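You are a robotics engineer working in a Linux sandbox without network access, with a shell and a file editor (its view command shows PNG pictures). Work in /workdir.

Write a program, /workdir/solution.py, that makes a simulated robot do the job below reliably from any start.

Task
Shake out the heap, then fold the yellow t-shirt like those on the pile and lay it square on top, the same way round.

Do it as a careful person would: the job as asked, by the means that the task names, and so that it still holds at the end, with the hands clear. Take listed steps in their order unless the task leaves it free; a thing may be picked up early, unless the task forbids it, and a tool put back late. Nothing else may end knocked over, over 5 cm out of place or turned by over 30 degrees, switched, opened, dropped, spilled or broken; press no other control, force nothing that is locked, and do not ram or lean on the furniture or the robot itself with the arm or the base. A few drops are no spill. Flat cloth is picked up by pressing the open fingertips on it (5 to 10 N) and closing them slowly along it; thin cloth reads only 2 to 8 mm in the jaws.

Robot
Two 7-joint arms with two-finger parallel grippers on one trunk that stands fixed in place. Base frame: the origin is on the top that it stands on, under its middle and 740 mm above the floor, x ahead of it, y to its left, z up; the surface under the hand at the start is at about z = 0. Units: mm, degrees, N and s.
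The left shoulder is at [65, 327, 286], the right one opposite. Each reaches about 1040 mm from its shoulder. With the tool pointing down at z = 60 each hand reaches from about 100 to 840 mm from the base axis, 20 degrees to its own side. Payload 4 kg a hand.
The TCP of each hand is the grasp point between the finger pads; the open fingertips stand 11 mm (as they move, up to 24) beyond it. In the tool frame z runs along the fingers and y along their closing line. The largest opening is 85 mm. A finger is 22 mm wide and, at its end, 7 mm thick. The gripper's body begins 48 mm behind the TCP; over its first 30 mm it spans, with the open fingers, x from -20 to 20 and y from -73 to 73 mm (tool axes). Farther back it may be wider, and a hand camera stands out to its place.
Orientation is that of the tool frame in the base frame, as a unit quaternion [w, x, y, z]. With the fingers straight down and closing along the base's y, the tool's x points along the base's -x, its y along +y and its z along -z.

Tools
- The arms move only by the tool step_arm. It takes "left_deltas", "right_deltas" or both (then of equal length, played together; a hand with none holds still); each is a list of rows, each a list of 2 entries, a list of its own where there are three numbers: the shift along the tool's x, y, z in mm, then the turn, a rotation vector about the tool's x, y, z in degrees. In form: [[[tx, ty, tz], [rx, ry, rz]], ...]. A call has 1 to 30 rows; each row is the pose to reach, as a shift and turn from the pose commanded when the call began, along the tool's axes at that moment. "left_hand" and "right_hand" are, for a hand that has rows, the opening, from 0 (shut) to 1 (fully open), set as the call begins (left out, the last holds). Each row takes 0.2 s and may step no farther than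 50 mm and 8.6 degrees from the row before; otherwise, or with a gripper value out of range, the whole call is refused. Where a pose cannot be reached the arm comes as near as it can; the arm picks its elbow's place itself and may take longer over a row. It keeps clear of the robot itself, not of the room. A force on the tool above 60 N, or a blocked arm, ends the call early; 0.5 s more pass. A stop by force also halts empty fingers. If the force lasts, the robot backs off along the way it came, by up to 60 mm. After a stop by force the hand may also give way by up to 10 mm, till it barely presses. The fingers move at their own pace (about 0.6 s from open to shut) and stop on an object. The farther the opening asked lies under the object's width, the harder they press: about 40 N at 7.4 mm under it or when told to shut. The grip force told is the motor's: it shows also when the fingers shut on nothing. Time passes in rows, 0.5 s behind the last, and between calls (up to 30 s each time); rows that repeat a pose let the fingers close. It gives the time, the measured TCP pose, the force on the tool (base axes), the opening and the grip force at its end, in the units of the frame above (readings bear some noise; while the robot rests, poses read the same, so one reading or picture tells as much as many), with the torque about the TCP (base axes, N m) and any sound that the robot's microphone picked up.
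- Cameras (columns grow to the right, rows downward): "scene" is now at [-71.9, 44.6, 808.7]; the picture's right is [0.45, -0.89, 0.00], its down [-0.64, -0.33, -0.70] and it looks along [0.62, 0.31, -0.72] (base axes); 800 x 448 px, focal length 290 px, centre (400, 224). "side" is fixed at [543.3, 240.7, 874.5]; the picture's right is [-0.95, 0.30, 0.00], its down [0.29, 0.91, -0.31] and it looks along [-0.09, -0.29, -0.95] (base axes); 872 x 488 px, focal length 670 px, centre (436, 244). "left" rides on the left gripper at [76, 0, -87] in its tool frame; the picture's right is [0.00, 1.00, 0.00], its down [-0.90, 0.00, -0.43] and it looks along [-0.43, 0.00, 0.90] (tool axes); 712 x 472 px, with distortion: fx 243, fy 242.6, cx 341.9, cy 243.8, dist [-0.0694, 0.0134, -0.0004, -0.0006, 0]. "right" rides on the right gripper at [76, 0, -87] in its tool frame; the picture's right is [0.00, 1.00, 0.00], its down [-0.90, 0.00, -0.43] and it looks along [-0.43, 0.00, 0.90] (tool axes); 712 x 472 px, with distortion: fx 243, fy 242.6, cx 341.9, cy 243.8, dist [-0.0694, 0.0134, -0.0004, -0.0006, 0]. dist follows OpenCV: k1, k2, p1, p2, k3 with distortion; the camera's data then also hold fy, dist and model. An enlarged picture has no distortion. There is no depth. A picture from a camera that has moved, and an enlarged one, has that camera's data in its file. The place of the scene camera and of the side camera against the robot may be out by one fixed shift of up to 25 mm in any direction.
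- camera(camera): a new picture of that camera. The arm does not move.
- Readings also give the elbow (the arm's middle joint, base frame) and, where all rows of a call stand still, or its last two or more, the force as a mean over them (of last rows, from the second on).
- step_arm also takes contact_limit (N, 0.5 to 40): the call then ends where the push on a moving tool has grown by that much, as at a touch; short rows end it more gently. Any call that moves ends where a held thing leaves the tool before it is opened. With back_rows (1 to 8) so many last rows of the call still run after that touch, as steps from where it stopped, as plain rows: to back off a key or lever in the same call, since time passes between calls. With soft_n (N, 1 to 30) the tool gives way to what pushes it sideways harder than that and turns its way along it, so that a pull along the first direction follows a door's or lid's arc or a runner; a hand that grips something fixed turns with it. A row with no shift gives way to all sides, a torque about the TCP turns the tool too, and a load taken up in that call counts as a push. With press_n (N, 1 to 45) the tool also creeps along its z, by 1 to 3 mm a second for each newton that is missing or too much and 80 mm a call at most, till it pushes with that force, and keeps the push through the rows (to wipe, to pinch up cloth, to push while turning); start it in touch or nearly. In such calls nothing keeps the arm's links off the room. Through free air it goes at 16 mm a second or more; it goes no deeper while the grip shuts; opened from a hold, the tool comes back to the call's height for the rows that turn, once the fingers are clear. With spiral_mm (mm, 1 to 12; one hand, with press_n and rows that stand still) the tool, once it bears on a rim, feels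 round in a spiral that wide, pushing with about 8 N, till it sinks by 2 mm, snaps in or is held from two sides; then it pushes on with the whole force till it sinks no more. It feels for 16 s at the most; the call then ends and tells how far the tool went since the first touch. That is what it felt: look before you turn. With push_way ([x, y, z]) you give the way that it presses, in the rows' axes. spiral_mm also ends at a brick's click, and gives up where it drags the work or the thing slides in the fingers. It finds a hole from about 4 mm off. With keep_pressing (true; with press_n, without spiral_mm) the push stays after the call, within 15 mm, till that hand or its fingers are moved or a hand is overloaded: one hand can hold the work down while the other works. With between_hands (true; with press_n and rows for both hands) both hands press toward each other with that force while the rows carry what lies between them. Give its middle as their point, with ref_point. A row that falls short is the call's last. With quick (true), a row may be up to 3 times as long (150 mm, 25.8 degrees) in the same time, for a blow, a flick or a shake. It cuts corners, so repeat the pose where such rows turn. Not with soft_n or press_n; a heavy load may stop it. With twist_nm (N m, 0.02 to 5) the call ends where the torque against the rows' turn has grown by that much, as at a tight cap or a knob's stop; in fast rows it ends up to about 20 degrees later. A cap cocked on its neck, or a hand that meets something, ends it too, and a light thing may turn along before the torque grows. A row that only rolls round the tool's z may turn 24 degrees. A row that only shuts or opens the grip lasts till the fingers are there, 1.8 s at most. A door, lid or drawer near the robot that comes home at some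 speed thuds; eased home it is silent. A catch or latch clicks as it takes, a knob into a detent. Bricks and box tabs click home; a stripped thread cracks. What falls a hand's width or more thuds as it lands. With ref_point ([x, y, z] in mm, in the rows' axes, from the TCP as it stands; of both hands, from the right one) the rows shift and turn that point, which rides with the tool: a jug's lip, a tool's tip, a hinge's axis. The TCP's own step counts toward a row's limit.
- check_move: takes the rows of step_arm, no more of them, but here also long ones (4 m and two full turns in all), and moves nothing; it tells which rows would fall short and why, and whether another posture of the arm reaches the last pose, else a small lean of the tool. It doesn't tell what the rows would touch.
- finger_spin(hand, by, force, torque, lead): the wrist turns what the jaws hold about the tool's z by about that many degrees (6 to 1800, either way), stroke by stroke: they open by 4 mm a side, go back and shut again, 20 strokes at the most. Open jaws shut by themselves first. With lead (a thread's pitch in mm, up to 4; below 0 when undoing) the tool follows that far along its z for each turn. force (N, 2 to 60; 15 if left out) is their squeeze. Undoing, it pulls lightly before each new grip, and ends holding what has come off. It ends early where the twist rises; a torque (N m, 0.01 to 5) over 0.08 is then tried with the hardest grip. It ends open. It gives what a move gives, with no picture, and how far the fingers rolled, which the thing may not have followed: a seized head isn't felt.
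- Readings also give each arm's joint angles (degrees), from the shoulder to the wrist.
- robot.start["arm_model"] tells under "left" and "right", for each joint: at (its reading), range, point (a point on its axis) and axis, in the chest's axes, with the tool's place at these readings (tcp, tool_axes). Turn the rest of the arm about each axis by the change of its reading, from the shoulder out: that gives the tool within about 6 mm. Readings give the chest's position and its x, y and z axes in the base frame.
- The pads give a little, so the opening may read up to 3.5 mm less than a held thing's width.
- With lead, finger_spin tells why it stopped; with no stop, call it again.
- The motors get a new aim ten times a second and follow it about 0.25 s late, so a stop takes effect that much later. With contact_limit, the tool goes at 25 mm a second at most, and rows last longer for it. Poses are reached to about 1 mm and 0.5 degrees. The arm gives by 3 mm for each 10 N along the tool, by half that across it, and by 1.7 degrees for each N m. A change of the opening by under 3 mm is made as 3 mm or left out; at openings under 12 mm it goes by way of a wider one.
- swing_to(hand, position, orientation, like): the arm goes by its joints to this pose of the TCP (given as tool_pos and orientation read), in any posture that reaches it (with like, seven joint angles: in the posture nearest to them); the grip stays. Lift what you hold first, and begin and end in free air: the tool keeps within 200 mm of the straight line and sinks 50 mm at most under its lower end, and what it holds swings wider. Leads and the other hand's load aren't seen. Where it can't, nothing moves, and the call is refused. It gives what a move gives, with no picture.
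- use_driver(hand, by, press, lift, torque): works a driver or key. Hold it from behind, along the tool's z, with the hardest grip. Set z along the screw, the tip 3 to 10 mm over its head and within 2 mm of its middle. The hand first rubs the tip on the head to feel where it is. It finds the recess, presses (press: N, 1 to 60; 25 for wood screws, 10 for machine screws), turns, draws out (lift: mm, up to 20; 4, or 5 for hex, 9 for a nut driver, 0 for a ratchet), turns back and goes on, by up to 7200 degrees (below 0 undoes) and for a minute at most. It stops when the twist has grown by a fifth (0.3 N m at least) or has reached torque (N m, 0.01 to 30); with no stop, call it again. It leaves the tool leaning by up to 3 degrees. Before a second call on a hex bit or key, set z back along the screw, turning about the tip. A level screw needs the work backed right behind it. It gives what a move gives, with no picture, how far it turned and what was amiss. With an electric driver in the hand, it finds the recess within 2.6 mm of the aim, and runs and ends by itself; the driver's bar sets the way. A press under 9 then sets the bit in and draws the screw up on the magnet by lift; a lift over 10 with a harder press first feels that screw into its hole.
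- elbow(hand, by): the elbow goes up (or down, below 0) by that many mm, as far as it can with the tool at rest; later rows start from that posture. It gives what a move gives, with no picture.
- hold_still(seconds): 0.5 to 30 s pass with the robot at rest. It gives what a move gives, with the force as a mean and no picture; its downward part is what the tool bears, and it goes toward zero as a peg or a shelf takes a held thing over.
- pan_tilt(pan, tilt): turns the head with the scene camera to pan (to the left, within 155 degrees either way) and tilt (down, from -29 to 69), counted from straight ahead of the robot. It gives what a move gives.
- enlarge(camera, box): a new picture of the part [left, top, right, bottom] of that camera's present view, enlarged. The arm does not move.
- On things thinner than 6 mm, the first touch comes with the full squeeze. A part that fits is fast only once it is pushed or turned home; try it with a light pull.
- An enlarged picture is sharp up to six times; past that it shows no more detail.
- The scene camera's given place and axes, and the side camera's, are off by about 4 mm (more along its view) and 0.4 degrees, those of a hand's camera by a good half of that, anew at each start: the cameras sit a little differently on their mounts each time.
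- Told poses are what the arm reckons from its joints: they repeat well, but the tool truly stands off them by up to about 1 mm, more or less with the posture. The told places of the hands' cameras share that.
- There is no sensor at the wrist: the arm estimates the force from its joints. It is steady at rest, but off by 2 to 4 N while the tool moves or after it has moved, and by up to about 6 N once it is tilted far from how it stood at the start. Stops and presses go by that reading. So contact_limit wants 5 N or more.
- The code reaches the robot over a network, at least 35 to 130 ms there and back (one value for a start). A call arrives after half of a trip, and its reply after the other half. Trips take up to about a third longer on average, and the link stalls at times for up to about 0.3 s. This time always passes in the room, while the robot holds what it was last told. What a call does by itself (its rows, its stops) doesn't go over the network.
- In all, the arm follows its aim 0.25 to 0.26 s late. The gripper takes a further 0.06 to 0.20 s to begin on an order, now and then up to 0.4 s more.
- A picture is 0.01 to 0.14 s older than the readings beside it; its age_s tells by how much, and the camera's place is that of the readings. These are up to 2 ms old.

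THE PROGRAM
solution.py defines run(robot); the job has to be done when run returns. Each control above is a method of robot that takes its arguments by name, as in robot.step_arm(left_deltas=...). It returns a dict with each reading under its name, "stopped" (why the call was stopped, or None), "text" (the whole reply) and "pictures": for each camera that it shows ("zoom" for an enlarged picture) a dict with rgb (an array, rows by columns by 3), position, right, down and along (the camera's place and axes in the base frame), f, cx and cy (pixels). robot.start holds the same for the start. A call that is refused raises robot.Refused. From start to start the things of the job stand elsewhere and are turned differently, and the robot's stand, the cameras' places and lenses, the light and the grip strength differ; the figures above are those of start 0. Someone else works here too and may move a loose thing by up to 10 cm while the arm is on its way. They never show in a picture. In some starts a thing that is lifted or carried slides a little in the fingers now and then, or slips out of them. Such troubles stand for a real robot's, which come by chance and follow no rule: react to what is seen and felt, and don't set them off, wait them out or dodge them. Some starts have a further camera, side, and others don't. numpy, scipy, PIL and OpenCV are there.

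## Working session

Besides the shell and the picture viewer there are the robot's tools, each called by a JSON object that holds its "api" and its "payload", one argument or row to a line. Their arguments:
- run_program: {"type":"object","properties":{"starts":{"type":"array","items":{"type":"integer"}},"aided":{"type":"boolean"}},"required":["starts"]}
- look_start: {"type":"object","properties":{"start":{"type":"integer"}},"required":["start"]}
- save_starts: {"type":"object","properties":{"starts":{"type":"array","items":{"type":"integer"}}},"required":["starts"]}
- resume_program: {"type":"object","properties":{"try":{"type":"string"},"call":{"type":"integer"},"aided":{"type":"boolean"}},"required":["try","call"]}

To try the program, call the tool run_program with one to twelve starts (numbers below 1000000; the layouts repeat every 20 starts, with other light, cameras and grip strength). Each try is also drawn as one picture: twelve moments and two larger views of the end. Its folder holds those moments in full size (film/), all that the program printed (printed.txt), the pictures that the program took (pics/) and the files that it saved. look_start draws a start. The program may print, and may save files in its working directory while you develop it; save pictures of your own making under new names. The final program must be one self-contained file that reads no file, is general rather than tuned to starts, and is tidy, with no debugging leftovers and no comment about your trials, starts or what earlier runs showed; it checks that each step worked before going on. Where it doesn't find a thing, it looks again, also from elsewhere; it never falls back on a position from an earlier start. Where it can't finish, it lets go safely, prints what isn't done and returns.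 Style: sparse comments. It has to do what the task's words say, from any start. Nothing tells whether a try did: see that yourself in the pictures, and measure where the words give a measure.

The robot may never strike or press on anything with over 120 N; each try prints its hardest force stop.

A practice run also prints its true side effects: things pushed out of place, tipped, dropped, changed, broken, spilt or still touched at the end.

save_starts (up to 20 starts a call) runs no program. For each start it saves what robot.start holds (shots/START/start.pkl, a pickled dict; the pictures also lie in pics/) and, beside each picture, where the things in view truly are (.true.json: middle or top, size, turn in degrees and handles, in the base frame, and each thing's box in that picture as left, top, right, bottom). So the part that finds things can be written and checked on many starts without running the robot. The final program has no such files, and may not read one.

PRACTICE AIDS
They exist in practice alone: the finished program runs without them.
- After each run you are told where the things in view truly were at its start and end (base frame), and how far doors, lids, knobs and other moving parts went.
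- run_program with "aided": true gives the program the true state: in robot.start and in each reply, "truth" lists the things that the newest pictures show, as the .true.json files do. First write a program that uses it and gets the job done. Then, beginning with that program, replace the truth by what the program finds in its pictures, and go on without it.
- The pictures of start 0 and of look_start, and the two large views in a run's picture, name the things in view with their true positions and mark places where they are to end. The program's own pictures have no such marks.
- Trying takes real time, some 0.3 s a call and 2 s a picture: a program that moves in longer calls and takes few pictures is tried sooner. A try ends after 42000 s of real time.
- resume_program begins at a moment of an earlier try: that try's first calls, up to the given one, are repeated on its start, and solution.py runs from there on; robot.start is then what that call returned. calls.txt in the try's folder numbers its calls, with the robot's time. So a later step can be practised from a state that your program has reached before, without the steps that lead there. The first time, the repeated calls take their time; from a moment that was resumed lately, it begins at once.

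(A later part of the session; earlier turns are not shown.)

View /workdir/v/a.png

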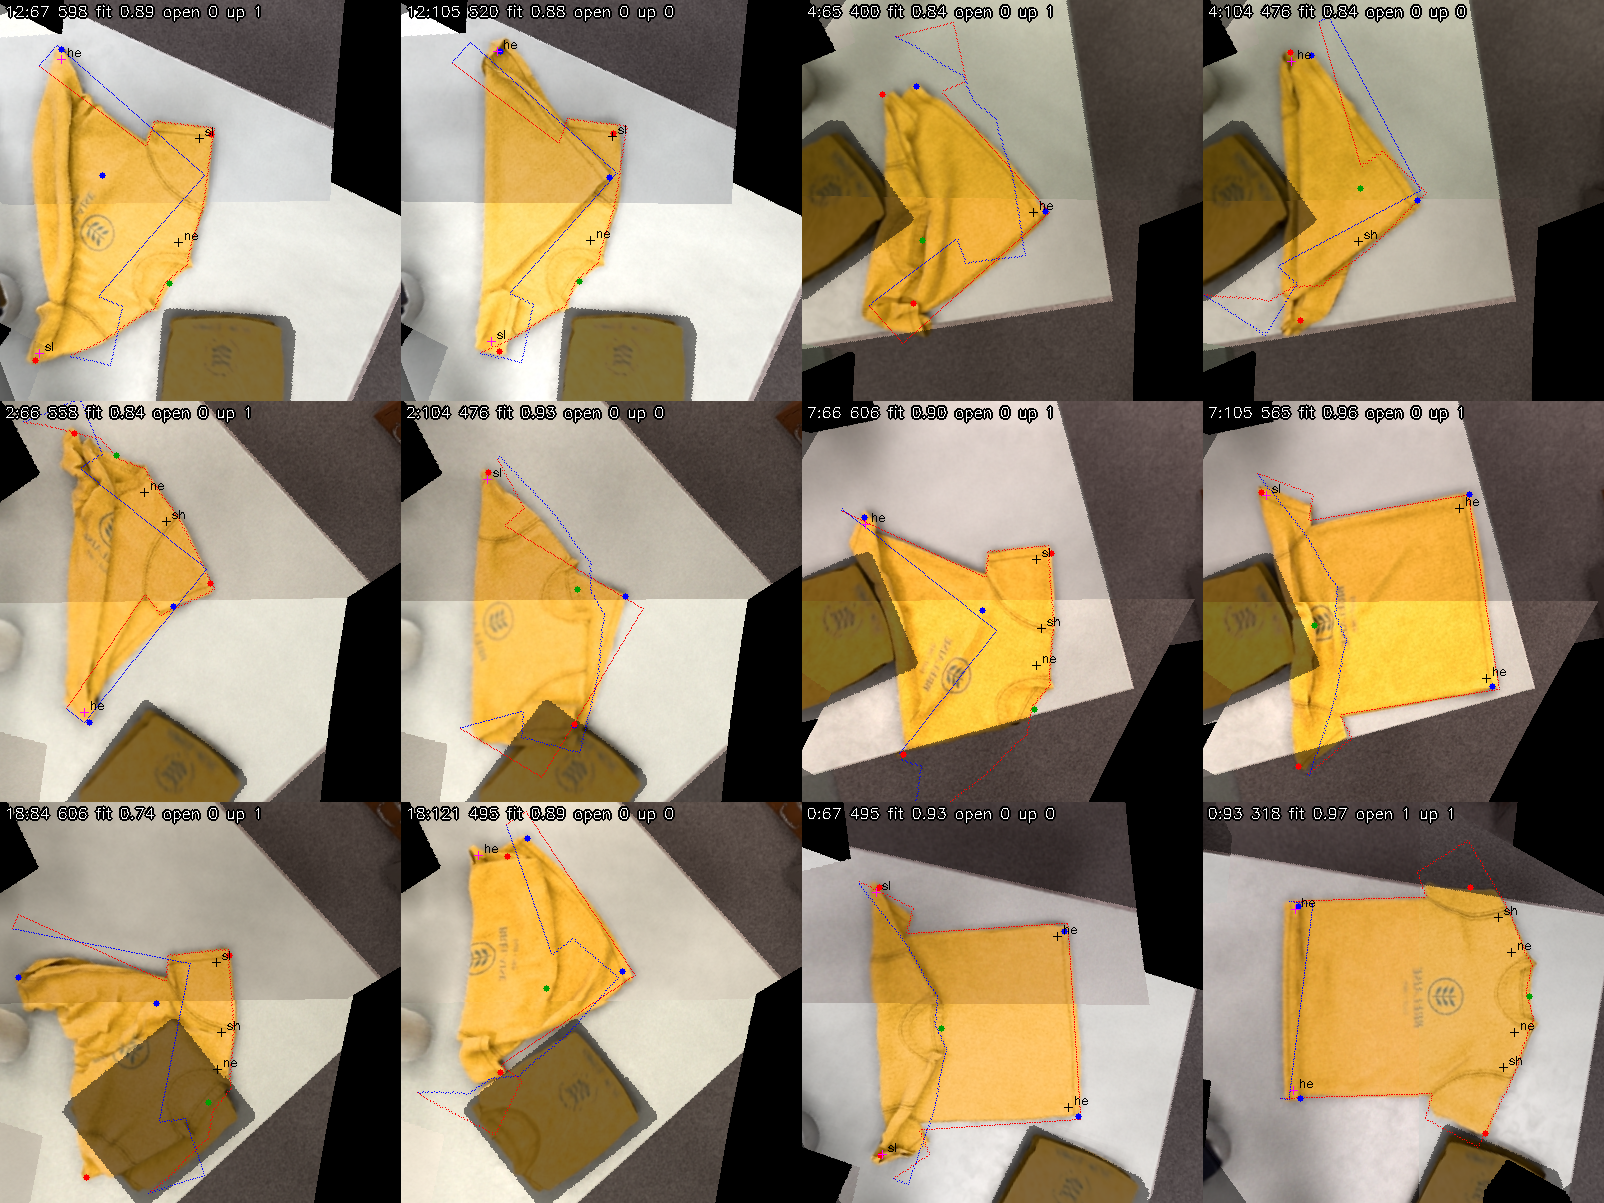

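```bash
cd /workdir && ls -la . src tools && cat build.sh exp.sh && cat src/head.py src/devlog.py src/vision.py
```

```text
.:
total 120
drwxr-xr-x 10 agent agent  4096 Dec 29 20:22 .
drwxr-xr-x 22 root  root   4096 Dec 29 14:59 ..
-rwxr-xr-x  1 agent agent   288 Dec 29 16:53 build.sh
-rwxr-xr-x  1 agent agent    79 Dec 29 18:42 exp.sh
drwxr-xr-x  3 agent agent  4096 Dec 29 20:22 old
drwxr-xr-x  2 agent agent  4096 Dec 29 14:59 pics
drwxr-xr-x 43 agent agent  4096 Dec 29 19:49 runs
drwxr-xr-x 22 agent agent  4096 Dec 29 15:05 shots
-rw-r--r--  1 agent agent 66149 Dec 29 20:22 solution.py
drwxr-xr-x  2 agent agent  4096 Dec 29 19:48 src
drwxr-xr-x  3 agent agent  4096 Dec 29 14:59 start0
drwxr-xr-x  2 agent agent  4096 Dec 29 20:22 tools
drwxr-xr-x  2 agent agent  4096 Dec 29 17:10 v

src:
total 124
drwxr-xr-x  2 agent agent  4096 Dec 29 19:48 .
drwxr-xr-x 10 agent agent  4096 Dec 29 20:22 ..
-rw-r--r--  1 agent agent  2957 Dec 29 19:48 devlog.py
-rw-r--r--  1 agent agent   645 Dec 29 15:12 e2.py
-rw-r--r--  1 agent agent  5633 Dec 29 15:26 e3.py
-rw-r--r--  1 agent agent  1419 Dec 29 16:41 e4.py
-rw-r--r--  1 agent agent  3265 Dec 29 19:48 expbase.py
-rw-r--r--  1 agent agent   663 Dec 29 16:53 head.py
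-rw-r--r--  1 agent agent 29544 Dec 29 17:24 job.py
-rw-r--r--  1 agent agent  4591 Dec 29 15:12 lib0.py
-rw-r--r--  1 agent agent  8789 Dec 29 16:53 motion.py
-rw-r--r--  1 agent agent  7823 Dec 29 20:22 room.py
-rw-r--r--  1 agent agent  9781 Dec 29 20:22 shirt.py
-rw-r--r--  1 agent agent  6592 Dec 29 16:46 vision.py
-rw-r--r--  1 agent agent  1998 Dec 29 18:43 xh.py
-rw-r--r--  1 agent agent  2259 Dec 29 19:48 xh2.py

tools:
total 96
drwxr-xr-x  2 agent agent  4096 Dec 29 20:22 .
drwxr-xr-x 10 agent agent  4096 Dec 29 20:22 ..
-rwxr-xr-x  1 agent agent    42 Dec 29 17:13 brief.sh
-rw-r--r--  1 agent agent   633 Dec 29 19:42 crop.py
-rw-r--r--  1 agent agent   434 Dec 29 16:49 env.py
-rw-r--r--  1 agent agent  1733 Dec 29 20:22 fits.py
-rw-r--r--  1 agent agent   960 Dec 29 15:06 geo.py
-rw-r--r--  1 agent agent   631 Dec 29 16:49 layouts.py
-rw-r--r--  1 agent agent  1563 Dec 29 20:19 lays.py
-rw-r--r--  1 agent agent  4138 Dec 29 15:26 mock.py
-rw-r--r--  1 agent agent  2150 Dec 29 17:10 plans.py
-rw-r--r--  1 agent agent   941 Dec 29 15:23 reach.py
-rw-r--r--  1 agent agent   800 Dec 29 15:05 sheet.py
-rw-r--r--  1 agent agent 10940 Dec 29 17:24 sim.py
-rw-r--r--  1 agent agent   906 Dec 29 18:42 simx.py
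-rw-r--r--  1 agent agent   470 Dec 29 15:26 t_mock.py
-rw-r--r--  1 agent agent   677 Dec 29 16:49 t_pile.py
-rw-r--r--  1 agent agent   399 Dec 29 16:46 t_table.py
-rw-r--r--  1 agent agent  5613 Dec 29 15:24 tables.pkl
-rw-r--r--  1 agent agent  1900 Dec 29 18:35 tops.py
#!/bin/sh
# dev build by default; "final" strips the #DEV lines
cd /workdir/src
if [ "$1" = final ]; then cat head.py vision.py motion.py room.py shirt.py job.py | grep -v '#DEV' > ../solution.py
else cat head.py devlog.py vision.py motion.py room.py shirt.py job.py > ../solution.py; fi
#!/bin/sh
cd /workdir; ./build.sh; cat src/expbase.py src/$1.py >> solution.py
import itertools

import cv2
import numpy as np
from scipy import ndimage as ndi, optimize, stats
from scipy.spatial.transform import Rotation as Rot

UP = np.array([0.0, 0.0, 1.0])


def vec(*parts):
    return np.hstack(parts).astype(float)


def norm(v):
    return np.linalg.norm(v, axis=-1)


def unit(v):
    return np.asarray(v, float) / (norm(v) + 1e-9)


def way(degrees):
    return np.array([np.cos(np.radians(degrees)), np.sin(np.radians(degrees))])


def bearing(v):
    return np.degrees(np.arctan2(v[1], v[0]))


def across(v):
    return np.array([-v[1], v[0]])


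def wrap(degrees, span=360.0):
    return (degrees + span / 2) % span - span / 2


import time, pickle, sys, traceback
np.set_printoptions(precision=0, suppress=True, linewidth=200)
LOGFILE = None; SNAP = True
def log(*a):
    global LOGFILE
    LOGFILE = LOGFILE or open('log.txt', 'w')
    print(*a, file=LOGFILE, flush=True)
class Logged:
    def __init__(s, robot):
        s.r = robot; s.start = robot.start; s.Refused = robot.Refused; s.t0 = time.time(); s.n = 0; s.truth = None; s.all = robot.start.get('truth')
        s.keep(robot.start)
    def keep(s, r):
        T = [t for t in r.get('truth') or [] if 'own_corners' in t]
        if T: s.truth = T[0]
        return bool(T)
    def __getattr__(s, name):
        def call(**kw):
            L = getattr(s.r, name)(**kw); s.n += 1
            who = [f.name for f in traceback.extract_stack()[:-1] if f.name[0] not in '<_' and f.name not in ('move', 'picture', 'call', 'run', 'swing', 'go')][-2:]
            if name in ('camera', 'enlarge'):
                if s.keep(L): log(f"  #{s.n} {name} {kw['camera']} truth", np.array(s.truth['own_corners']).astype(int).tolist(), np.array(s.truth['neck']).astype(int).tolist(), s.truth['lies_open'], s.truth['top_z'], 'C', np.array(s.truth['corners']).astype(int).tolist())
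                else: log(f"  #{s.n} {name} {kw['camera']}")
            elif name == 'check_move': log(f"  #{s.n} check", {k: v for k, v in L.items() if k != 'pictures'})
            elif 'time' in L:
                ex = [l for l in L['text'].split('\n') if not l.startswith(('left_', 'right_', 'chest', 'head', 'time', 'left joints', 'right joints'))]
                n = len(kw.get('left_deltas') or kw.get('right_deltas') or [])
                hs = [h for h in ('left', 'right') if h + '_deltas' in kw or kw.get('hand') == h]
                log(f"  #{s.n} t={L['time']} {'/'.join(who)} {name if name != 'step_arm' else n}", *[f"{h[0].upper()}{vec(L[h+'_tool_pos'])} F{vec(L[h+'_ft_force'])} w{L[h+'_grip_width']} q{vec(L[h+'_joint angles'])}" for h in hs], 'STOP ' + str(L['stopped']) if L['stopped'] else '', 'NOTE ' + str(ex) if ex else '')
                if SNAP and name == 'step_arm' and (who[-1] in ('hang', 'lay', 'turn_over', 'stack', 'take_tail') and n > 4 or who[-1] == 'pinch' and n == 1 and 'press_n' not in kw and not any(k.endswith('_hand') for k in kw)):
                    for c in ['scene'] + (hs if who[-1] in ('pinch', 'turn_over', 'stack') and who[0] in ('take_edge', 'stack', 'spread_by_hem', 'fold_first_side', 'fold_second_side', 'fold_in_half', 'work') and len(hs) == 2 else []): s.camera(camera=c)
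            return L
        return call
DUMPS = [0]
def dump(sight):
    im = np.dstack([sight.known * 90 + sight.ink * 160, sight.known * 90 + sight.cloth * 120 - sight.ink * 200, sight.known * 90 + sight.cloth * 160 - sight.ink * 200]).clip(0, 255).astype(np.uint8)
    DUMPS[0] += 1; cv2.imwrite(f'sight{DUMPS[0]:02d}.png', np.ascontiguousarray(im[::-1, ::-1].transpose(1, 0, 2))); log('   sight', DUMPS[0], sight.grid.centre)
# ---------------------------------------------------------------- pictures

def project(pic, pts):
    d = np.asarray(pts, float) - pic['position']
    z = d @ pic['along']
    x, y = d @ pic['right'] / np.maximum(z, 1), d @ pic['down'] / np.maximum(z, 1)
    ok = z > 10
    if pic.get('dist') is not None:
        k1, k2, p1, p2, k3 = pic['dist']
        r = np.minimum(x * x + y * y, 5)
        ok &= r < 5
        s = 1 + r * (k1 + r * (k2 + r * k3))
        x, y = x * s + 2 * p1 * x * y + p2 * (r + 2 * x * x), y * s + p1 * (r + 2 * y * y) + 2 * p2 * x * y
    u, v = pic['cx'] + pic['f'] * x, pic['cy'] + pic.get('fy', pic['f']) * y
    return np.where(ok, u, -1e4), np.where(ok, v, -1e4)


def sample(pic, pts, image=None):
    """The picture's values at these places, and whether each is in view."""
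    image = pic['rgb'] if image is None else image
    u, v = project(pic, pts)
    seen = (u > 1) & (v > 1) & (u < image.shape[1] - 1) & (v < image.shape[0] - 1)
    u, v = (np.clip(c - .5, -9, 9999).astype(np.float32) for c in (u, v))
    return cv2.remap(image, u, v, cv2.INTER_LINEAR, borderMode=cv2.BORDER_REPLICATE), seen


class Grid:
    """A level raster: columns along the heading, rows along the heading plus 90 degrees."""

    def __init__(self, centre, half, res, heading=0.0):
        self.centre, self.res = np.array(centre[:2], float), res
        self.axes = np.array([way(heading), way(heading + 90)])
        self.n = int(half / res)
        k = np.arange(-self.n, self.n + 1)
        self.xy = self.place(np.stack(np.meshgrid(k, k), -1) + self.n)

    def place(self, cell):
        return self.centre + (np.asarray(cell, float) - self.n) * self.res @ self.axes

    def cell(self, xy):
        return (np.asarray(xy, float)[..., :2] - self.centre) @ self.axes.T / self.res + self.n

    def at(self, z):
        return np.dstack([self.xy, np.broadcast_to(z, self.xy.shape[:2])])

    def fill(self, polygon):
        mask = np.zeros(self.xy.shape[:2], np.uint8)
        return cv2.fillPoly(mask, [np.round(self.cell(polygon) * 8).astype(np.int32)], 1, shift=3) > 0


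def disc(radius):
    n = 2 * int(round(radius)) + 1
    return cv2.getStructuringElement(cv2.MORPH_ELLIPSE, (n, n))


def morph(mask, op, radius):
    return cv2.morphologyEx(mask.astype(np.uint8), op, disc(radius)) > 0


def hsv(rgb):
    return np.moveaxis(cv2.cvtColor(rgb.astype(np.float32) / 255, cv2.COLOR_RGB2HSV), -1, 0)


def yellow(rgb):
    hue, saturation, value = hsv(rgb)
    return (hue > 27) & (hue < 64) & (saturation > .4) & (value > .12)


def on_hand(pic):
    return pic.get('dist') is not None


def own_gripper(pic):
    """Pixels of a hand camera's picture that its gripper covers."""
    rows, cols = pic['rgb'].shape[:2]
    if not on_hand(pic):
        return np.zeros((rows, cols), bool)
    x, y = np.meshgrid((np.arange(cols) - pic['cx']) / pic['f'], (np.arange(rows) - pic['cy']) / pic['f'])
    fingers = (np.abs(x) > .28 - .25 * (y - .1)) & (np.abs(x) < .52 + 1.6 * (y - .1)) & (y > .08)
    return fingers | (y > .55)


def look_down(pic, grid, z):
    """The picture laid on a level at height z, and where it shows that level."""
    rgb, seen = sample(pic, grid.at(z))
    hidden, _ = sample(pic, grid.at(z), own_gripper(pic).astype(np.uint8))
    return rgb, seen & (hidden == 0)


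def find_table(pics):
    """The table's outline, as the outward normals of its four edges and their offsets."""
    grid = Grid((250, 0), 900, 4)
    near = norm(grid.xy - (220, 0)) < 220
    votes, slopes = [], []
    for pic in pics:
        rgb, seen = look_down(pic, grid, 0)
        seen &= ~morph(yellow(rgb), cv2.MORPH_DILATE, 4) & (norm(grid.xy - pic['position'][:2]) < 1.6 * pic['position'][2])
        if (near & seen).sum() < 300:
            continue
        log = np.log(pic['rgb'].astype(np.float32) + 10)
        grey = log.mean(2)
        grain = cv2.medianBlur(np.abs(cv2.GaussianBlur(grey, (0, 0), .7) - cv2.GaussianBlur(grey, (0, 0), 2)), 5)
        tone = np.dstack([cv2.GaussianBlur(log - grey[..., None], (0, 0), 1.2), grey * .1, np.minimum(grain, .02) * 3])
        tone = np.dstack([sample(pic, grid.at(0), tone[..., i].copy())[0] for i in range(5)])
        apart = norm(tone - np.median(tone[near & seen], axis=0))
        votes.append(np.where(seen, np.clip(2 - apart / .03, 0, 1), np.nan))
        if on_hand(pic):
            slopes.append((seen, np.gradient(ndi.gaussian_filter(tone[..., :4], (1, 1, 0)), axis=(1, 0))))
    known = np.isfinite(votes).any(0)
    places, top = grid.xy[known], np.nanmean(np.array(votes)[:, known], 0) - .6

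    def outline(heading):
        normals = np.array([way(heading + 90 * k) for k in range(4)])
        reach = places[::3] @ normals.T
        offsets, total = np.full(4, 200.0), 0
        for k in list(range(4)) * 3:
            within = np.delete(reach < offsets, k, 1).all(1)
            gain = np.cumsum(np.bincount(((reach[within, k] + 2000) / 4).astype(int), top[::3][within], 1000))
            offsets[k], total = (550 + gain[550:].argmax() + 1) * 4 - 2000, gain[550:].max()
        return total, heading, offsets

    def first_edge(heading, offsets, k):
        """The innermost straight step in tone that the hands' pictures share."""
        normals = np.array([way(heading + 90 * i) for i in range(4)])
        reach = grid.xy @ normals.T
        within = np.delete(reach < offsets - 20, k, 2).all(2) & (reach[..., k] > 200)
        steps = []
        for seen, (dx, dy) in slopes:
            line = (reach[within & seen, k] / 3).astype(int)
            slope = (dx * normals[k, 0] + dy * normals[k, 1])[within & seen]
            count = np.bincount(line, minlength=600)
            steps.append(np.where(count > 25, norm(np.stack([np.bincount(line, s, 600) for s in slope.T], 1)) / (count + 1), np.nan))
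        shared = np.isfinite(steps).sum(0) > 1
        step = np.zeros(600)
        step[shared] = np.exp(np.nanmean(np.log(np.array(steps)[:, shared] + 1e-4), 0))
        step[int(offsets[k] / 3) + 12:] = 0
        if step.max() < .003:
            return 0, offsets[k]
        first = np.argmax(step > max(.003, .5 * step.max()))
        return step.max(), (first + step[first:first + 6].argmax() + .5) * 3

    _, heading, offsets = max((outline(a) for a in np.arange(0, 90, 3.0)), key=lambda o: o[0])
    edges = {turn: np.array([first_edge(turn, offsets, k) for k in range(4)]) for turn in heading + np.arange(-3, 3.1, 1)}
    heading = max(edges, key=lambda turn: edges[turn][:, 0].sum())
    return np.array([way(heading + 90 * k) for k in range(4)]), edges[heading][:, 1]
```

```bash
cd /workdir && cat src/motion.py src/room.py
```

```text
# ---------------------------------------------------------------- arms

LEFT, RIGHT = HANDS = ('left', 'right')
OTHER = {LEFT: RIGHT, RIGHT: LEFT}
TIP = 24.0  # the shut fingertips stand this far beyond the TCP
WRIST_PLAY = 158.0


def pose(xy, z, yaw, lean=(0, 0)):
    """Place of the shut fingertips, bearing of the camera's side, and the fingers' lean as a level vector in degrees."""
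    return vec(xy[:2], z, yaw, lean)


def pointing(lean):
    angle = norm(lean)[..., None]
    return np.concatenate([np.radians(lean) * np.sinc(angle / 180), -np.cos(np.radians(angle))], -1)


class Arms:
    def __init__(self, robot):
        self.robot, self.now = robot, robot.start
        self.shoulder, self.links, self.pose = {}, {}, {}
        for hand in HANDS:
            model = robot.start['arm_model'][hand]
            joints = np.array(model['point']) + robot.start['chest position']
            self.shoulder[hand] = vec(joints[0][:2], joints[1][2])
            ends = np.vstack([joints[[1, 3, 5]], vec(model['tcp']) + robot.start['chest position']])
            self.links[hand] = norm(np.diff(ends, axis=0)) + [0, 0, TIP]
            self.pose[hand] = self.read_pose(hand, 0)

    def turn(self, hand):
        return Rot.from_quat(np.roll(self.now[hand + '_orientation'], -1))

    def tip(self, hand):
        return vec(self.now[hand + '_tool_pos']) + self.turn(hand).apply(UP * TIP)

    def width(self, hand):
        return self.now[hand + '_grip_width']

    def force(self, hand):
        return vec(self.now[hand + '_ft_force'])

    def read_pose(self, hand, near):
        fingers = self.turn(hand).apply(UP)
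        lean = unit(fingers[:2]) * np.degrees(np.arccos(np.clip(-fingers[2], -1, 1)))
        level = Rot.from_rotvec(vec(across(lean), 0), degrees=True) * self.turn(hand)
        return vec(self.tip(hand), near + wrap(bearing(level.apply([1, 0, 0])) - near), lean)

    def at(self, hand, xy=None, z=None, yaw=None, lean=None):
        """The hand's present pose with these parts changed."""
        p = self.pose[hand]
        return pose(*[old if new is None else new for old, new in zip((p[:2], p[2], p[3], p[4:]), (xy, z, yaw, lean))])

    def heading(self, hand, p):
        return bearing(vec(p)[:2] - self.shoulder[hand][:2])

    def plain(self, hand, xy, z):
        return pose(xy, z, self.heading(hand, xy))

    def bends(self, hand, p, lean):
        """Turn of the arm, then its shoulder, elbow and wrist angles, with the elbow uppermost."""
        upper, fore, tool = self.links[hand]
        fingers = pointing(lean)
        d = p[:3] - tool * fingers - self.shoulder[hand]
        r, z = norm(d[..., :2]), d[..., 2]
        elbow = np.arccos(np.clip((r * r + z * z - upper ** 2 - fore ** 2) / (2 * upper * fore), -1, 1))
        shoulder = np.arctan2(r, z) - np.arctan2(fore * np.sin(elbow), upper + fore * np.cos(elbow))
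        outward = (d[..., :2] * fingers[..., :2]).sum(-1) / r
        wrist = np.arccos(outward * np.sin(shoulder + elbow) + fingers[..., 2] * np.cos(shoulder + elbow))
        return np.degrees([np.arctan2(d[..., 1], d[..., 0]), shoulder, elbow, wrist])

    def reaching_lean(self, hand, p, along=None, limit=100):
        """The lean nearest to the pose's own, changed along one bearing, with which the arm gets there."""
        heading = self.heading(hand, p)
        changes = np.arange(-limit, limit, .5)
        leans = p[4:] + changes[np.argsort(np.abs(changes)), None] * way(heading if along is None else along)
        turn, _, elbow, wrist = self.bends(hand, p, leans)
        good = (elbow > 28) & (elbow < 139) & (wrist < 106) & (np.abs(wrap(turn - heading)) < 60)
        return leans[good.argmax()] if good.any() else None

    def orientation(self, hand, p):
        lean = self.reaching_lean(hand, p)
        lean = p[4:] if lean is None else lean
        heading = self.heading(hand, p)
        yaw = np.clip(p[3], heading - WRIST_PLAY, heading + WRIST_PLAY)
        return Rot.from_rotvec(vec(-across(lean), 0), degrees=True) * Rot.from_euler('ZX', [yaw, 180], degrees=True)

    def swing(self, hand, p):
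        turn, shoulder, elbow, wrist = self.bends(hand, p, self.reaching_lean(hand, p))
        side = 1 if hand == RIGHT else -1
        like = vec(side * turn, shoulder, 0, elbow, 0, wrist, wrap(turn - p[3]))
        orientation = self.orientation(hand, p)
        self.now = self.robot.swing_to(hand=hand, position=(p[:3] - orientation.apply(UP * TIP)).tolist(),
                                       orientation=np.roll(orientation.as_quat(), 1).tolist(), like=like.tolist())
        self.pose[hand] = p

    def aimed(self, hand):
        """The TCP's commanded place and turn: a pressing tool stands back from its aim."""
        fingers = self.turn(hand).apply(UP)
        push = -self.force(hand) @ fingers
        return vec(self.now[hand + '_tool_pos']) + fingers * .3 * push * (push > 5), self.turn(hand)

    def rows(self, ways, step, twist):
        """Cuts a list of {hand: pose} into rows of TCP places and turns, no longer than step and twist."""
        hands = [h for h in HANDS if any(h in w for w in ways)]
        at = {h: self.pose[h] for h in hands}
        rows = [{h: self.aimed(h) for h in hands}]
        for goal in ways:
            goal = {h: goal.get(h, at[h]) for h in hands}
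            fine = [rows[-1]]
            n = int(max(np.abs(goal[h] - at[h]).max() for h in hands) / 12) + 1
            for k in np.arange(1, n + 1) / n:
                poses = {h: at[h] + (goal[h] - at[h]) * k for h in hands}
                turns = {h: self.orientation(h, p) for h, p in poses.items()}
                fine.append({h: (poses[h][:3] - turns[h].apply(UP * TIP), turns[h]) for h in hands})
            cost = np.cumsum([0] + [max(max(norm(b[h][0] - a[h][0]) / step,
                                            np.degrees((a[h][1].inv() * b[h][1]).magnitude()) / twist)
                                        for h in hands) + 1e-6 for a, b in zip(fine, fine[1:])])
            for c in np.linspace(0, cost[-1], int(np.ceil(cost[-1])) + 1)[1:]:
                i = min(np.searchsorted(cost, c), n)
                a, b, k = fine[i - 1], fine[i], (c - cost[i - 1]) / (cost[i] - cost[i - 1])
                rows.append({h: (a[h][0] + k * (b[h][0] - a[h][0]),
                                 a[h][1] * Rot.from_rotvec(k * (a[h][1].inv() * b[h][1]).as_rotvec())) for h in hands})
            at = goal
        return rows[1:], at

    def deltas(self, rows):
        call = {}
        for hand in rows[0]:
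            origin, turn = self.aimed(hand)
            call[hand + '_deltas'] = [[turn.inv().apply(r[hand][0] - origin).tolist(),
                                       (turn.inv() * r[hand][1]).as_rotvec(degrees=True).tolist()] for r in rows]
        return call

    def move(self, *ways, step=46, grip=None, **options):
        """Runs through the poses, with the openings (mm) set first; tells whether the hands got to the last."""
        grip = grip or {}
        ways = [{**{h: self.pose[h] for h in grip}, **(ways[0] if ways else {})}, *ways[1:]]
        if step > 48:
            options['quick'] = True
        rows, goal = self.rows(ways, step, 16 if step > 48 else 8)
        for first in range(0, len(rows), 30):
            part = rows[first:first + 30]
            self.now = self.robot.step_arm(**self.deltas(part), **{h + '_hand': w / 85 for h, w in grip.items()}, **options)
            if self.now['stopped'] or any(norm(self.aimed(h)[0] - part[-1][h][0]) > 8 for h in goal):
                break
        arrived = all(norm(self.tip(h) - goal[h][:3]) < 14 for h in goal)
        for hand, p in goal.items():
            self.pose[hand] = p if arrived else self.read_pose(hand, p[3])
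        return arrived

    def can(self, *ways):
        rows, _ = self.rows(ways, 140, 24)
        return 'short' not in self.robot.check_move(**self.deltas(rows[:30]))['text']

    def viewpoint(self, hand, target, z=400):
        """A pose from which the hand's camera has the target in the middle of its free view."""
        heading = self.heading(hand, target)
        for tilt in sorted(np.arange(-30, 60, 2.0), key=lambda t: abs(t - 6)):
            s, c = np.sin(np.radians(tilt)), np.cos(np.radians(tilt))
            back = 76 * c - 111 * s + (z + 76 * s + 111 * c) * np.tan(np.radians(tilt - 6))
            p = pose(target[:2] - way(heading) * back, z, heading, way(heading) * tilt)
            out = (p[:2] - self.shoulder[hand][:2]) @ way(heading)
            if out > 230 and self.reaching_lean(hand, p, limit=.5) is not None:
                return p
        return self.plain(hand, self.shoulder[hand][:2] + way(heading) * 300, z)

    def picture(self, camera):
        return self.robot.camera(camera=camera)['pictures'][camera]


# ---------------------------------------------------------------- table and pile

class Frame:
    """Level axes, of either handedness."""

    def __init__(self, origin, x, y):
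        self.origin, self.x, self.y, self.axes = origin, x, y, np.array([x, y])
        self.sense = np.sign(across(x) @ y)

    def __call__(self, x, y):
        return self.origin + x * self.x + y * self.y

    def place(self, xy):
        return self.origin + xy @ self.axes

    def local(self, xy):
        return (xy - self.origin) @ self.axes.T


class Pile:
    """A box whose frame has y toward the collar."""

    def __init__(self, x, y, heading, width, length, height):
        self.frame = Frame(vec(x, y), way(heading - 90), way(heading))
        self.size, self.height = vec(width, length), height

    def distance(self, xy):
        beyond = np.abs(self.frame.local(xy)) - self.size / 2
        return norm(np.maximum(beyond, 0)) + np.minimum(beyond.max(-1), 0)

    def sight_gap(self, eye, xy, z=0.0):
        """How far the lines from the eye to these places at height z pass beside the pile."""
        levels = (eye[2] - np.linspace(8, self.height, 4)) / (eye[2] - z)
        return np.min([self.distance(eye[:2] + (xy - eye[:2]) * k) for k in levels], 0)


def solid(mask, radius):
    return morph(ndi.binary_fill_holes(morph(mask, cv2.MORPH_CLOSE, radius)), cv2.MORPH_OPEN, 1)


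def ink(rgb, cloth, res):
    """How strongly each cell of the cloth is printed on: darker and greyer than the cloth around it."""
    usual = cv2.medianBlur(rgb, 2 * int(22 / res) + 1).astype(np.float32) + 5
    rgb = rgb.astype(np.float32) + 5
    greyer = rgb[..., 2] / rgb[..., 0] - usual[..., 2] / usual[..., 0]
    darker = 1 - rgb[..., 0] / usual[..., 0]
    return morph(cloth, cv2.MORPH_ERODE, 9 / res) * np.clip(np.minimum(greyer - .03, darker) / .1, 0, 1)


def find_pile(pics, inside, old=None):
    """The folded pile: the squarest yellow thing on the table, with the print at the end away from its collar."""
    grid = Grid((350, 0), 800, 4) if old is None else Grid(old.frame.origin, 280, 4)
    views = [look_down(pic, grid, 35) for pic in pics]
    shown = sum(seen * 1.0 for _, seen in views)
    cloth = sum((solid(yellow(rgb), 1) & seen) * 1.0 for rgb, seen in views) > .7 * shown
    depth = ndi.distance_transform_edt(solid(cloth & (inside(grid.xy) > 0), 1)) * grid.res
    cores, count = ndi.label(depth > 65)
    best = (.8, None)
    for core in range(1, count + 1):
        blob = (ndi.distance_transform_edt(cores != core) * grid.res < 90) & (depth > 0)
        box = cv2.minAreaRect(grid.xy[morph(blob, cv2.MORPH_OPEN, 4)].astype(np.float32))
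        best = max(best, (blob.sum() * grid.res ** 2 / np.prod(np.add(box[1], grid.res)), box), key=lambda b: b[0])
    if best[1] is None:
        return None
    centre, (length, width), heading = best[1]
    return fit_pile(pics, Pile(*centre, heading, width, length, 40 if old is None else old.height))


def fit_pile(pics, guess):
    """Takes the height from the print's parallax, the box from its outline, and the way round from the print's place."""
    grid = Grid(guess.frame.origin, 240, 2)
    rims, prints = [], []
    for pic in filter(on_hand, pics):
        eye = vec(pic['position'])
        rgb, seen = look_down(pic, grid, guess.height)
        cloth = solid(yellow(rgb), 2)
        rim = grid.xy[cloth & ~morph(cloth, cv2.MORPH_ERODE, 1) & morph(seen, cv2.MORPH_ERODE, 3)][::3]
        rims.append((eye, rim[np.abs(guess.sight_gap(eye, rim, guess.height)) < 25]))
        top = guess.distance(grid.xy) < -5
        if (cloth & seen)[top].mean() > .85:
            prints.append((eye, cv2.GaussianBlur(ink(rgb, cloth & seen & top, grid.res), (0, 0), 1.2)))
    if not prints or sum(len(rim) for _, rim in rims) < 100 or max(p.sum() for _, p in prints) < 5:
        return None

    def printed(z):
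        cells = [grid.cell(eye[:2] + (grid.xy - eye[:2]) * (eye[2] - guess.height) / (eye[2] - z)) for eye, _ in prints]
        return sum(cv2.remap(p, c.astype(np.float32), None, cv2.INTER_LINEAR) for (_, p), c in zip(prints, cells))

    def misfit(p):
        return vec(*[Pile(*p, height).sight_gap(eye, rim, guess.height) for eye, rim in rims])

    height = guess.height if len(prints) < 2 else max(np.arange(16, 90, 2.0), key=lambda z: (printed(z) ** 2).sum())
    start = vec(guess.frame.origin, bearing(guess.frame.y), guess.size)
    x, y, heading, width, length = optimize.least_squares(misfit, start, loss='cauchy', f_scale=5, max_nfev=25).x
    away = vec(x, y) - grid.xy.reshape(-1, 2)[cv2.GaussianBlur(printed(height), (0, 0), 12).argmax()]
    quarter = int(np.round(wrap(bearing(away) - heading) / 90))
    return Pile(x, y, heading + 90 * quarter, *((length, width) if quarter % 2 else (width, length)), height)


def short(value, wanted):
    return (np.maximum(wanted - value, 0) / 10) ** 2


def crossing(line):
    """What it costs to have the left hand in this direction from the right one."""
    return short(-abs(wrap(bearing(line) - 90)), -50) * 2


class Room:
    """The free table, as maps of what it costs to put cloth or a hand at each place."""

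    def __init__(self, table, arms):
        self.normals, self.offsets = table
        self.bases = {h: arms.shoulder[h][:2] for h in HANDS}
        self.grid = Grid((300, 0), 1200, 5)

    def inside(self, xy):
        return (self.offsets - xy @ self.normals.T).min(-1)

    def put_pile(self, pile):
        self.pile, xy = pile, self.grid.xy
        edge, beside, mast = self.inside(xy), np.maximum(pile.distance(xy), -40), norm(xy)
        out = {h: norm(xy - self.bases[h]) for h in HANDS}
        posts = np.minimum(mast - 10, np.minimum(*out.values())) - 48
        roomy = .004 * (short(edge, 90) + short(beside, 110))
        self.maps = {'lie': .1 * short(edge, -10) + .1 * short(beside, 15) + .5 * short(posts, 0) + roomy,
                     'flat': short(edge, 8) + short(beside, 22) + short(posts, 15) + roomy}
        for h in HANDS:
            aside = np.abs(bearing((xy - self.bases[h]).T).T)
            body = short(mast, 170) + short(out[OTHER[h]], 160) + short(out[h], 170) + 9 * short(-aside, -66)
            self.maps['high', h] = body + .03 * short(-out[h], -720)
            self.maps['low', h] = body + .05 * short(out[h], 260) + .05 * short(-out[h], -730) + .02 * short(beside, 30)
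            self.maps['pinch', h] = (body + .08 * short(out[h], 270) + .08 * short(-out[h], -700) + short(-out[h], -820)
                                     + short(edge, 30) + short(beside, 48) + roomy)

    def cost(self, kind, xy):
        column, row = np.clip(np.round(self.grid.cell(xy)).astype(int), 0, 2 * self.grid.n).T
        return self.maps[kind][row, column]

    def place(self, needs, facing, sides=(1, -1)):
        """The cheapest frame and its cost, for needs of (map, x, y, weight) and a cost of the axes' directions."""
        n, best = self.grid.n, (np.inf, None)
        for angle, side in itertools.product(np.arange(0, 360, 3.0), sides):
            x, y = side * across(way(angle)), way(angle)
            total = facing(x, y)
            if total > 40:
                continue
            for kind, a, b, weight in needs:
                column, row = n + np.round((a * x + b * y) / self.grid.res).astype(int)
                total = total + weight * self.maps[kind][row - 110:row + 111:2, column - 70:column + 91:2]
            row, column = np.unravel_index(total.argmin(), total.shape)
            if total.min() < best[0]:
                best = total.min(), Frame(self.grid.place((n - 70 + 2 * column, n - 110 + 2 * row)), x, y)
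        return best

    def floor(self, xy):
        """The lowest safe height of the fingertips."""
        return np.interp(self.pile.distance(xy), [18, 30], [self.pile.height + 20, -30])
```

```bash
cd /workdir && cat src/shirt.py
```

```text
# ---------------------------------------------------------------- the shirt

# The flat shirt: x from its middle line, y from the hem to the collar.
HALF = np.array([(176, 0), (178, 291), (222, 276), (275, 371), (150, 438), (66, 468), (52, 479)], float)
OUTLINE = np.vstack([HALF, (0, 467), HALF[::-1] * [-1, 1]])
BODY, MIDDLE = 176.0, 238.0  # half the width, and where it is folded in half
PRINT = vec(0, 300)
HOLDS = {'hem': vec(155, 21), 'sleeve': vec(245, 361), 'shoulder': vec(135, 421), 'neck': vec(72, 442)}
WAIST = vec(138, MIDDLE), vec(-138, MIDDLE)
SHEET = Grid((0, MIDDLE), 440, 3)


class Lost(Exception):
    pass


class Shape:
    """An outline that can be matched to the cloth's rim."""

    def __init__(self, *polygons):
        inside = np.any([SHEET.fill(p) for p in polygons], 0)
        self.field = SHEET.res * (ndi.distance_transform_edt(~inside) - ndi.distance_transform_edt(inside))
        self.field -= np.sign(self.field) * SHEET.res / 2
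        self.edge = SHEET.xy[inside & (self.field > -2)]
        self.core = SHEET.xy[::3, ::3][self.field[::3, ::3] < -12]

    def outside(self, xy):
        return ndi.map_coordinates(self.field, SHEET.cell(np.atleast_2d(xy)).T[::-1], order=1, mode='nearest')

    def match(self, rim, guess):
        pivot = guess.local(rim.mean(0))

        def frame(p):
            x, y = -guess.sense * across(way(p[2])), way(p[2])
            return Frame(p[:2] - pivot[0] * x - pivot[1] * y, x, y)

        best = vec(rim.mean(0), bearing(guess.y))
        for scale in (15, 5):
            best = optimize.least_squares(lambda p: self.outside(frame(p).local(rim)), best, loss='cauchy', f_scale=scale, max_nfev=25).x
        return frame(best)


FLAT = Shape(OUTLINE)
HALVED = Shape(np.maximum(OUTLINE - (0, MIDDLE), (-np.inf, 0)), np.array([(BODY, 0), (BODY, MIDDLE), (-BODY, MIDDLE), (-BODY, 0)]))


class Sight:
    """The hands' pictures merged into one view of the cloth from above, at height z."""

    def __init__(self, pics, room, centre, z, half=440):
        self.grid = grid = Grid(centre, half, 2.5)
        slant, cloth, self.ink = np.full(grid.xy.shape[:2], np.inf), False, 0
        for pic in pics:
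            eye = vec(pic['position'])
            rgb, seen = look_down(pic, grid, z)
            angle = norm(grid.xy - eye[:2]) / eye[2]
            take = seen & (angle < slant) & (room.pile.sight_gap(eye, grid.xy, z) > 12)
            found = solid(yellow(rgb), 1)
            slant, cloth = np.where(take, angle, slant), np.where(take, found, cloth)
            self.ink = np.where(take, ink(rgb, found, grid.res), self.ink)
        self.known = np.isfinite(slant) & (room.inside(grid.xy) > 0)
        parts, _ = ndi.label(morph(cloth & self.known, cv2.MORPH_OPEN, 2))
        areas = np.bincount(parts.ravel()) * grid.res ** 2
        areas[0] = 0
        self.cloth = cloth & self.known & morph(areas[parts] > max(1200, areas.max() / 8), cv2.MORPH_DILATE, 4)
        self.bare = self.known & ~self.cloth
        rim = self.cloth & morph(self.bare, cv2.MORPH_DILATE, 1)
        self.points, self.rim = grid.xy[self.cloth], grid.xy[rim]
        self.from_rim = ndi.distance_transform_edt(~rim) * grid.res

    def read(self, image, xy):
        column, row = np.moveaxis(self.grid.cell(xy), -1, 0)
        return ndi.map_coordinates(image.astype(np.float32), np.atleast_1d(row, column), order=0)

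    def traced(self, line, slack=9):
        """The share of these places that the cloth's rim runs along."""
        return np.mean((self.read(self.from_rim, line) < slack) & (self.read(self.known, line) > 0))

    def crossed(self, line, slack=14):
        """The share of these places that are in view but far from the cloth's rim."""
        return np.mean((self.read(self.from_rim, line) > slack) & (self.read(self.known, line) > 0))

    def end(self, tip):
        """Where to pinch an end of the cloth, the direction inward, and how blunt or hidden that end is."""
        near = self.points[norm(self.points - tip) < 45]
        inward = unit(near.mean(0) - tip)
        hidden = 1 - self.read(self.bare, tip - inward * 10)[0]
        return tip + inward * 20, inward, len(near) * self.grid.res ** 2 / 300 + 30 * hidden

    def print_near(self, xy):
        """The middle of the print, if it shows near this place."""
        weights = self.ink[self.cloth] * (norm(self.points - xy) < 110)
        log('   ink', round(weights.sum() * 6.25))  #DEV
        return weights @ self.points / weights.sum() if weights.sum() * self.grid.res ** 2 > 200 else None


def hanging(left, right):
    """The shirt's frame as it hangs from these two points: y toward the left hand, x down into its larger part."""
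    middle, line = (left + right) / 2, unit(left - right)
    return Frame(middle, across(line) * np.sign(across(line) @ ((0, 230) - middle) + 1e-6), line)


class Shirt:
    """Explains a sight as the shirt, doubled over between two grips. Its frame places the flap that trails farther."""

    def __init__(self, sight, lay, span):
        self.sight, self.lay = sight, lay
        raster = Grid((220, 0), 390, 6)
        places = lay.place(raster.xy)
        cloth = sight.read(sight.cloth, places) > 0
        weight = sight.read(sight.known, places) * np.clip((raster.xy[..., 0] + 30) / 110, .2, 1)

        def overlap(grips, shift):
            moved, flaps = Frame(shift[:2], way(shift[2]), way(shift[2] + 90)), hanging(*grips).local(OUTLINE)
            model = raster.fill(moved.place(flaps)) | raster.fill(moved.place(flaps * [-1, 1]))
            model &= raster.xy[..., 0] > min(shift[0], -10) - 10
            return weight[model & cloth].sum() / (weight[model | cloth].sum() + 1)

        def refine(grips):
            shift, best = start, overlap(grips, start)
            for step in (16, 16, 16, 8, 8, 4):
                for change in np.vstack([np.eye(3), -np.eye(3)]) * [step, step, step / 4]:
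                    score = overlap(grips, shift + change)
                    if score > best:
                        shift, best = shift + change, score
            return best, grips, shift

        ring = cv2.findContours((FLAT.field < -18).astype(np.uint8), cv2.RETR_EXTERNAL, cv2.CHAIN_APPROX_NONE)[0][0]
        ring, start = SHEET.place(ring[::8, 0]), vec(-20, 0, 0)
        pairs = [(a, b) for a in ring[ring[:, 0] >= 0] for b in ring if abs(norm(a - b) - np.clip(span, 150, 520)) < 50]
        pairs = sorted(pairs, key=lambda grips: -overlap(grips, start))[:16]
        self.fit, self.grips, shift = max(map(refine, pairs), key=lambda r: r[0])
        self.hung = hanging(*self.grips)
        depths = self.hung.local(OUTLINE)[:, 0]
        if -depths.min() > depths.max():
            self.hung = Frame(self.hung.origin, -self.hung.x, self.hung.y)
        origin, x, y = lay.place(Frame(shift[:2], way(shift[2]), way(shift[2] + 90)).place(self.hung.local(np.eye(3)[:, 1:])))
        self.frame = Frame(origin, x - origin, y - origin)
        rim = sight.rim[lay.local(sight.rim)[:, 0] > 40][::3]
        if len(rim) > 30:
            self.frame = FLAT.match(rim, self.frame)

    def mirrored(self, point):
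        return self.hung.place(self.hung.local(point) * [-1, 1])

    def single(self, point):
        """Whether this point lies on the trailing flap, clear of the other one."""
        return self.hung.local(point)[0] > 45 and FLAT.outside(self.mirrored(point))[0] > 18

    def edge_near(self, point, radius=50):
        return self.frame.place(FLAT.edge[norm(FLAT.edge - point) < radius])

    def face_up(self):
        """Whether the trailing flap lies face up; a print that is not seen is taken to face the table."""
        on_flap = self.hung.local(PRINT)[0] > 0
        shows = self.sight.print_near(self.frame.place(PRINT if on_flap else self.mirrored(PRINT))) is not None
        return shows == on_flap

    def holds(self):
        """Where the shirt can be taken, as (name, side, place, direction inward, whether that part lies flat)."""
        found = []
        for (name, point), side in itertools.product(HOLDS.items(), (1, -1)):
            point = point * [side, 1]
            if self.single(point) and self.sight.traced(self.edge_near(point)) > .55:
                found.append((name, side, self.frame.place(point), unit(self.frame.place(vec(0, MIDDLE) - point) - self.frame.origin), True))
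        for grip, sign in zip(self.grips, (1, -1)):
            name = min(('hem', 'sleeve'), key=lambda n: norm(HOLDS[n] - np.abs(grip)))
            points = self.sight.points[self.lay.local(self.sight.points)[:, 0] < 70]
            if norm(HOLDS[name] - np.abs(grip)) < 60 and len(points):
                spot, inward, blunt = self.sight.end(points[np.argmax(points @ (sign * self.lay.y - .3 * self.lay.x))])
                if blunt < 8:
                    found.append((name, np.sign(grip[0]), spot, inward, False))
        return found

    def lies_open(self):
        """Whether it lies flat enough to be folded, with its waist found for sure."""
        sight, core = self.sight, FLAT.core
        bare = sight.read(sight.bare, self.frame.place(core))
        doubled = np.mean(self.hung.local(core)[:, 0] < -15)
        waist = (np.abs(core[:, 1] - MIDDLE) < 110) & (np.abs(core[:, 0]) < BODY - 15)
        seams = [self.edge_near(vec(side * BODY, MIDDLE - 60), 80) for side in (1, -1)]
        ends = max(sight.traced(self.edge_near(vec(0, y), 150)) for y in (0, 2 * MIDDLE))
        log('   open', np.round([doubled, bare.mean(), bare[waist].mean(), *map(sight.traced, seams), *map(sight.crossed, seams), ends], 2).tolist())  #DEV
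        return (doubled < .1 and bare.mean() < .14 and bare[waist].mean() < .02 and ends > .4
                and max(map(sight.traced, seams)) > .6 and max(map(sight.crossed, seams)) < .35)
```

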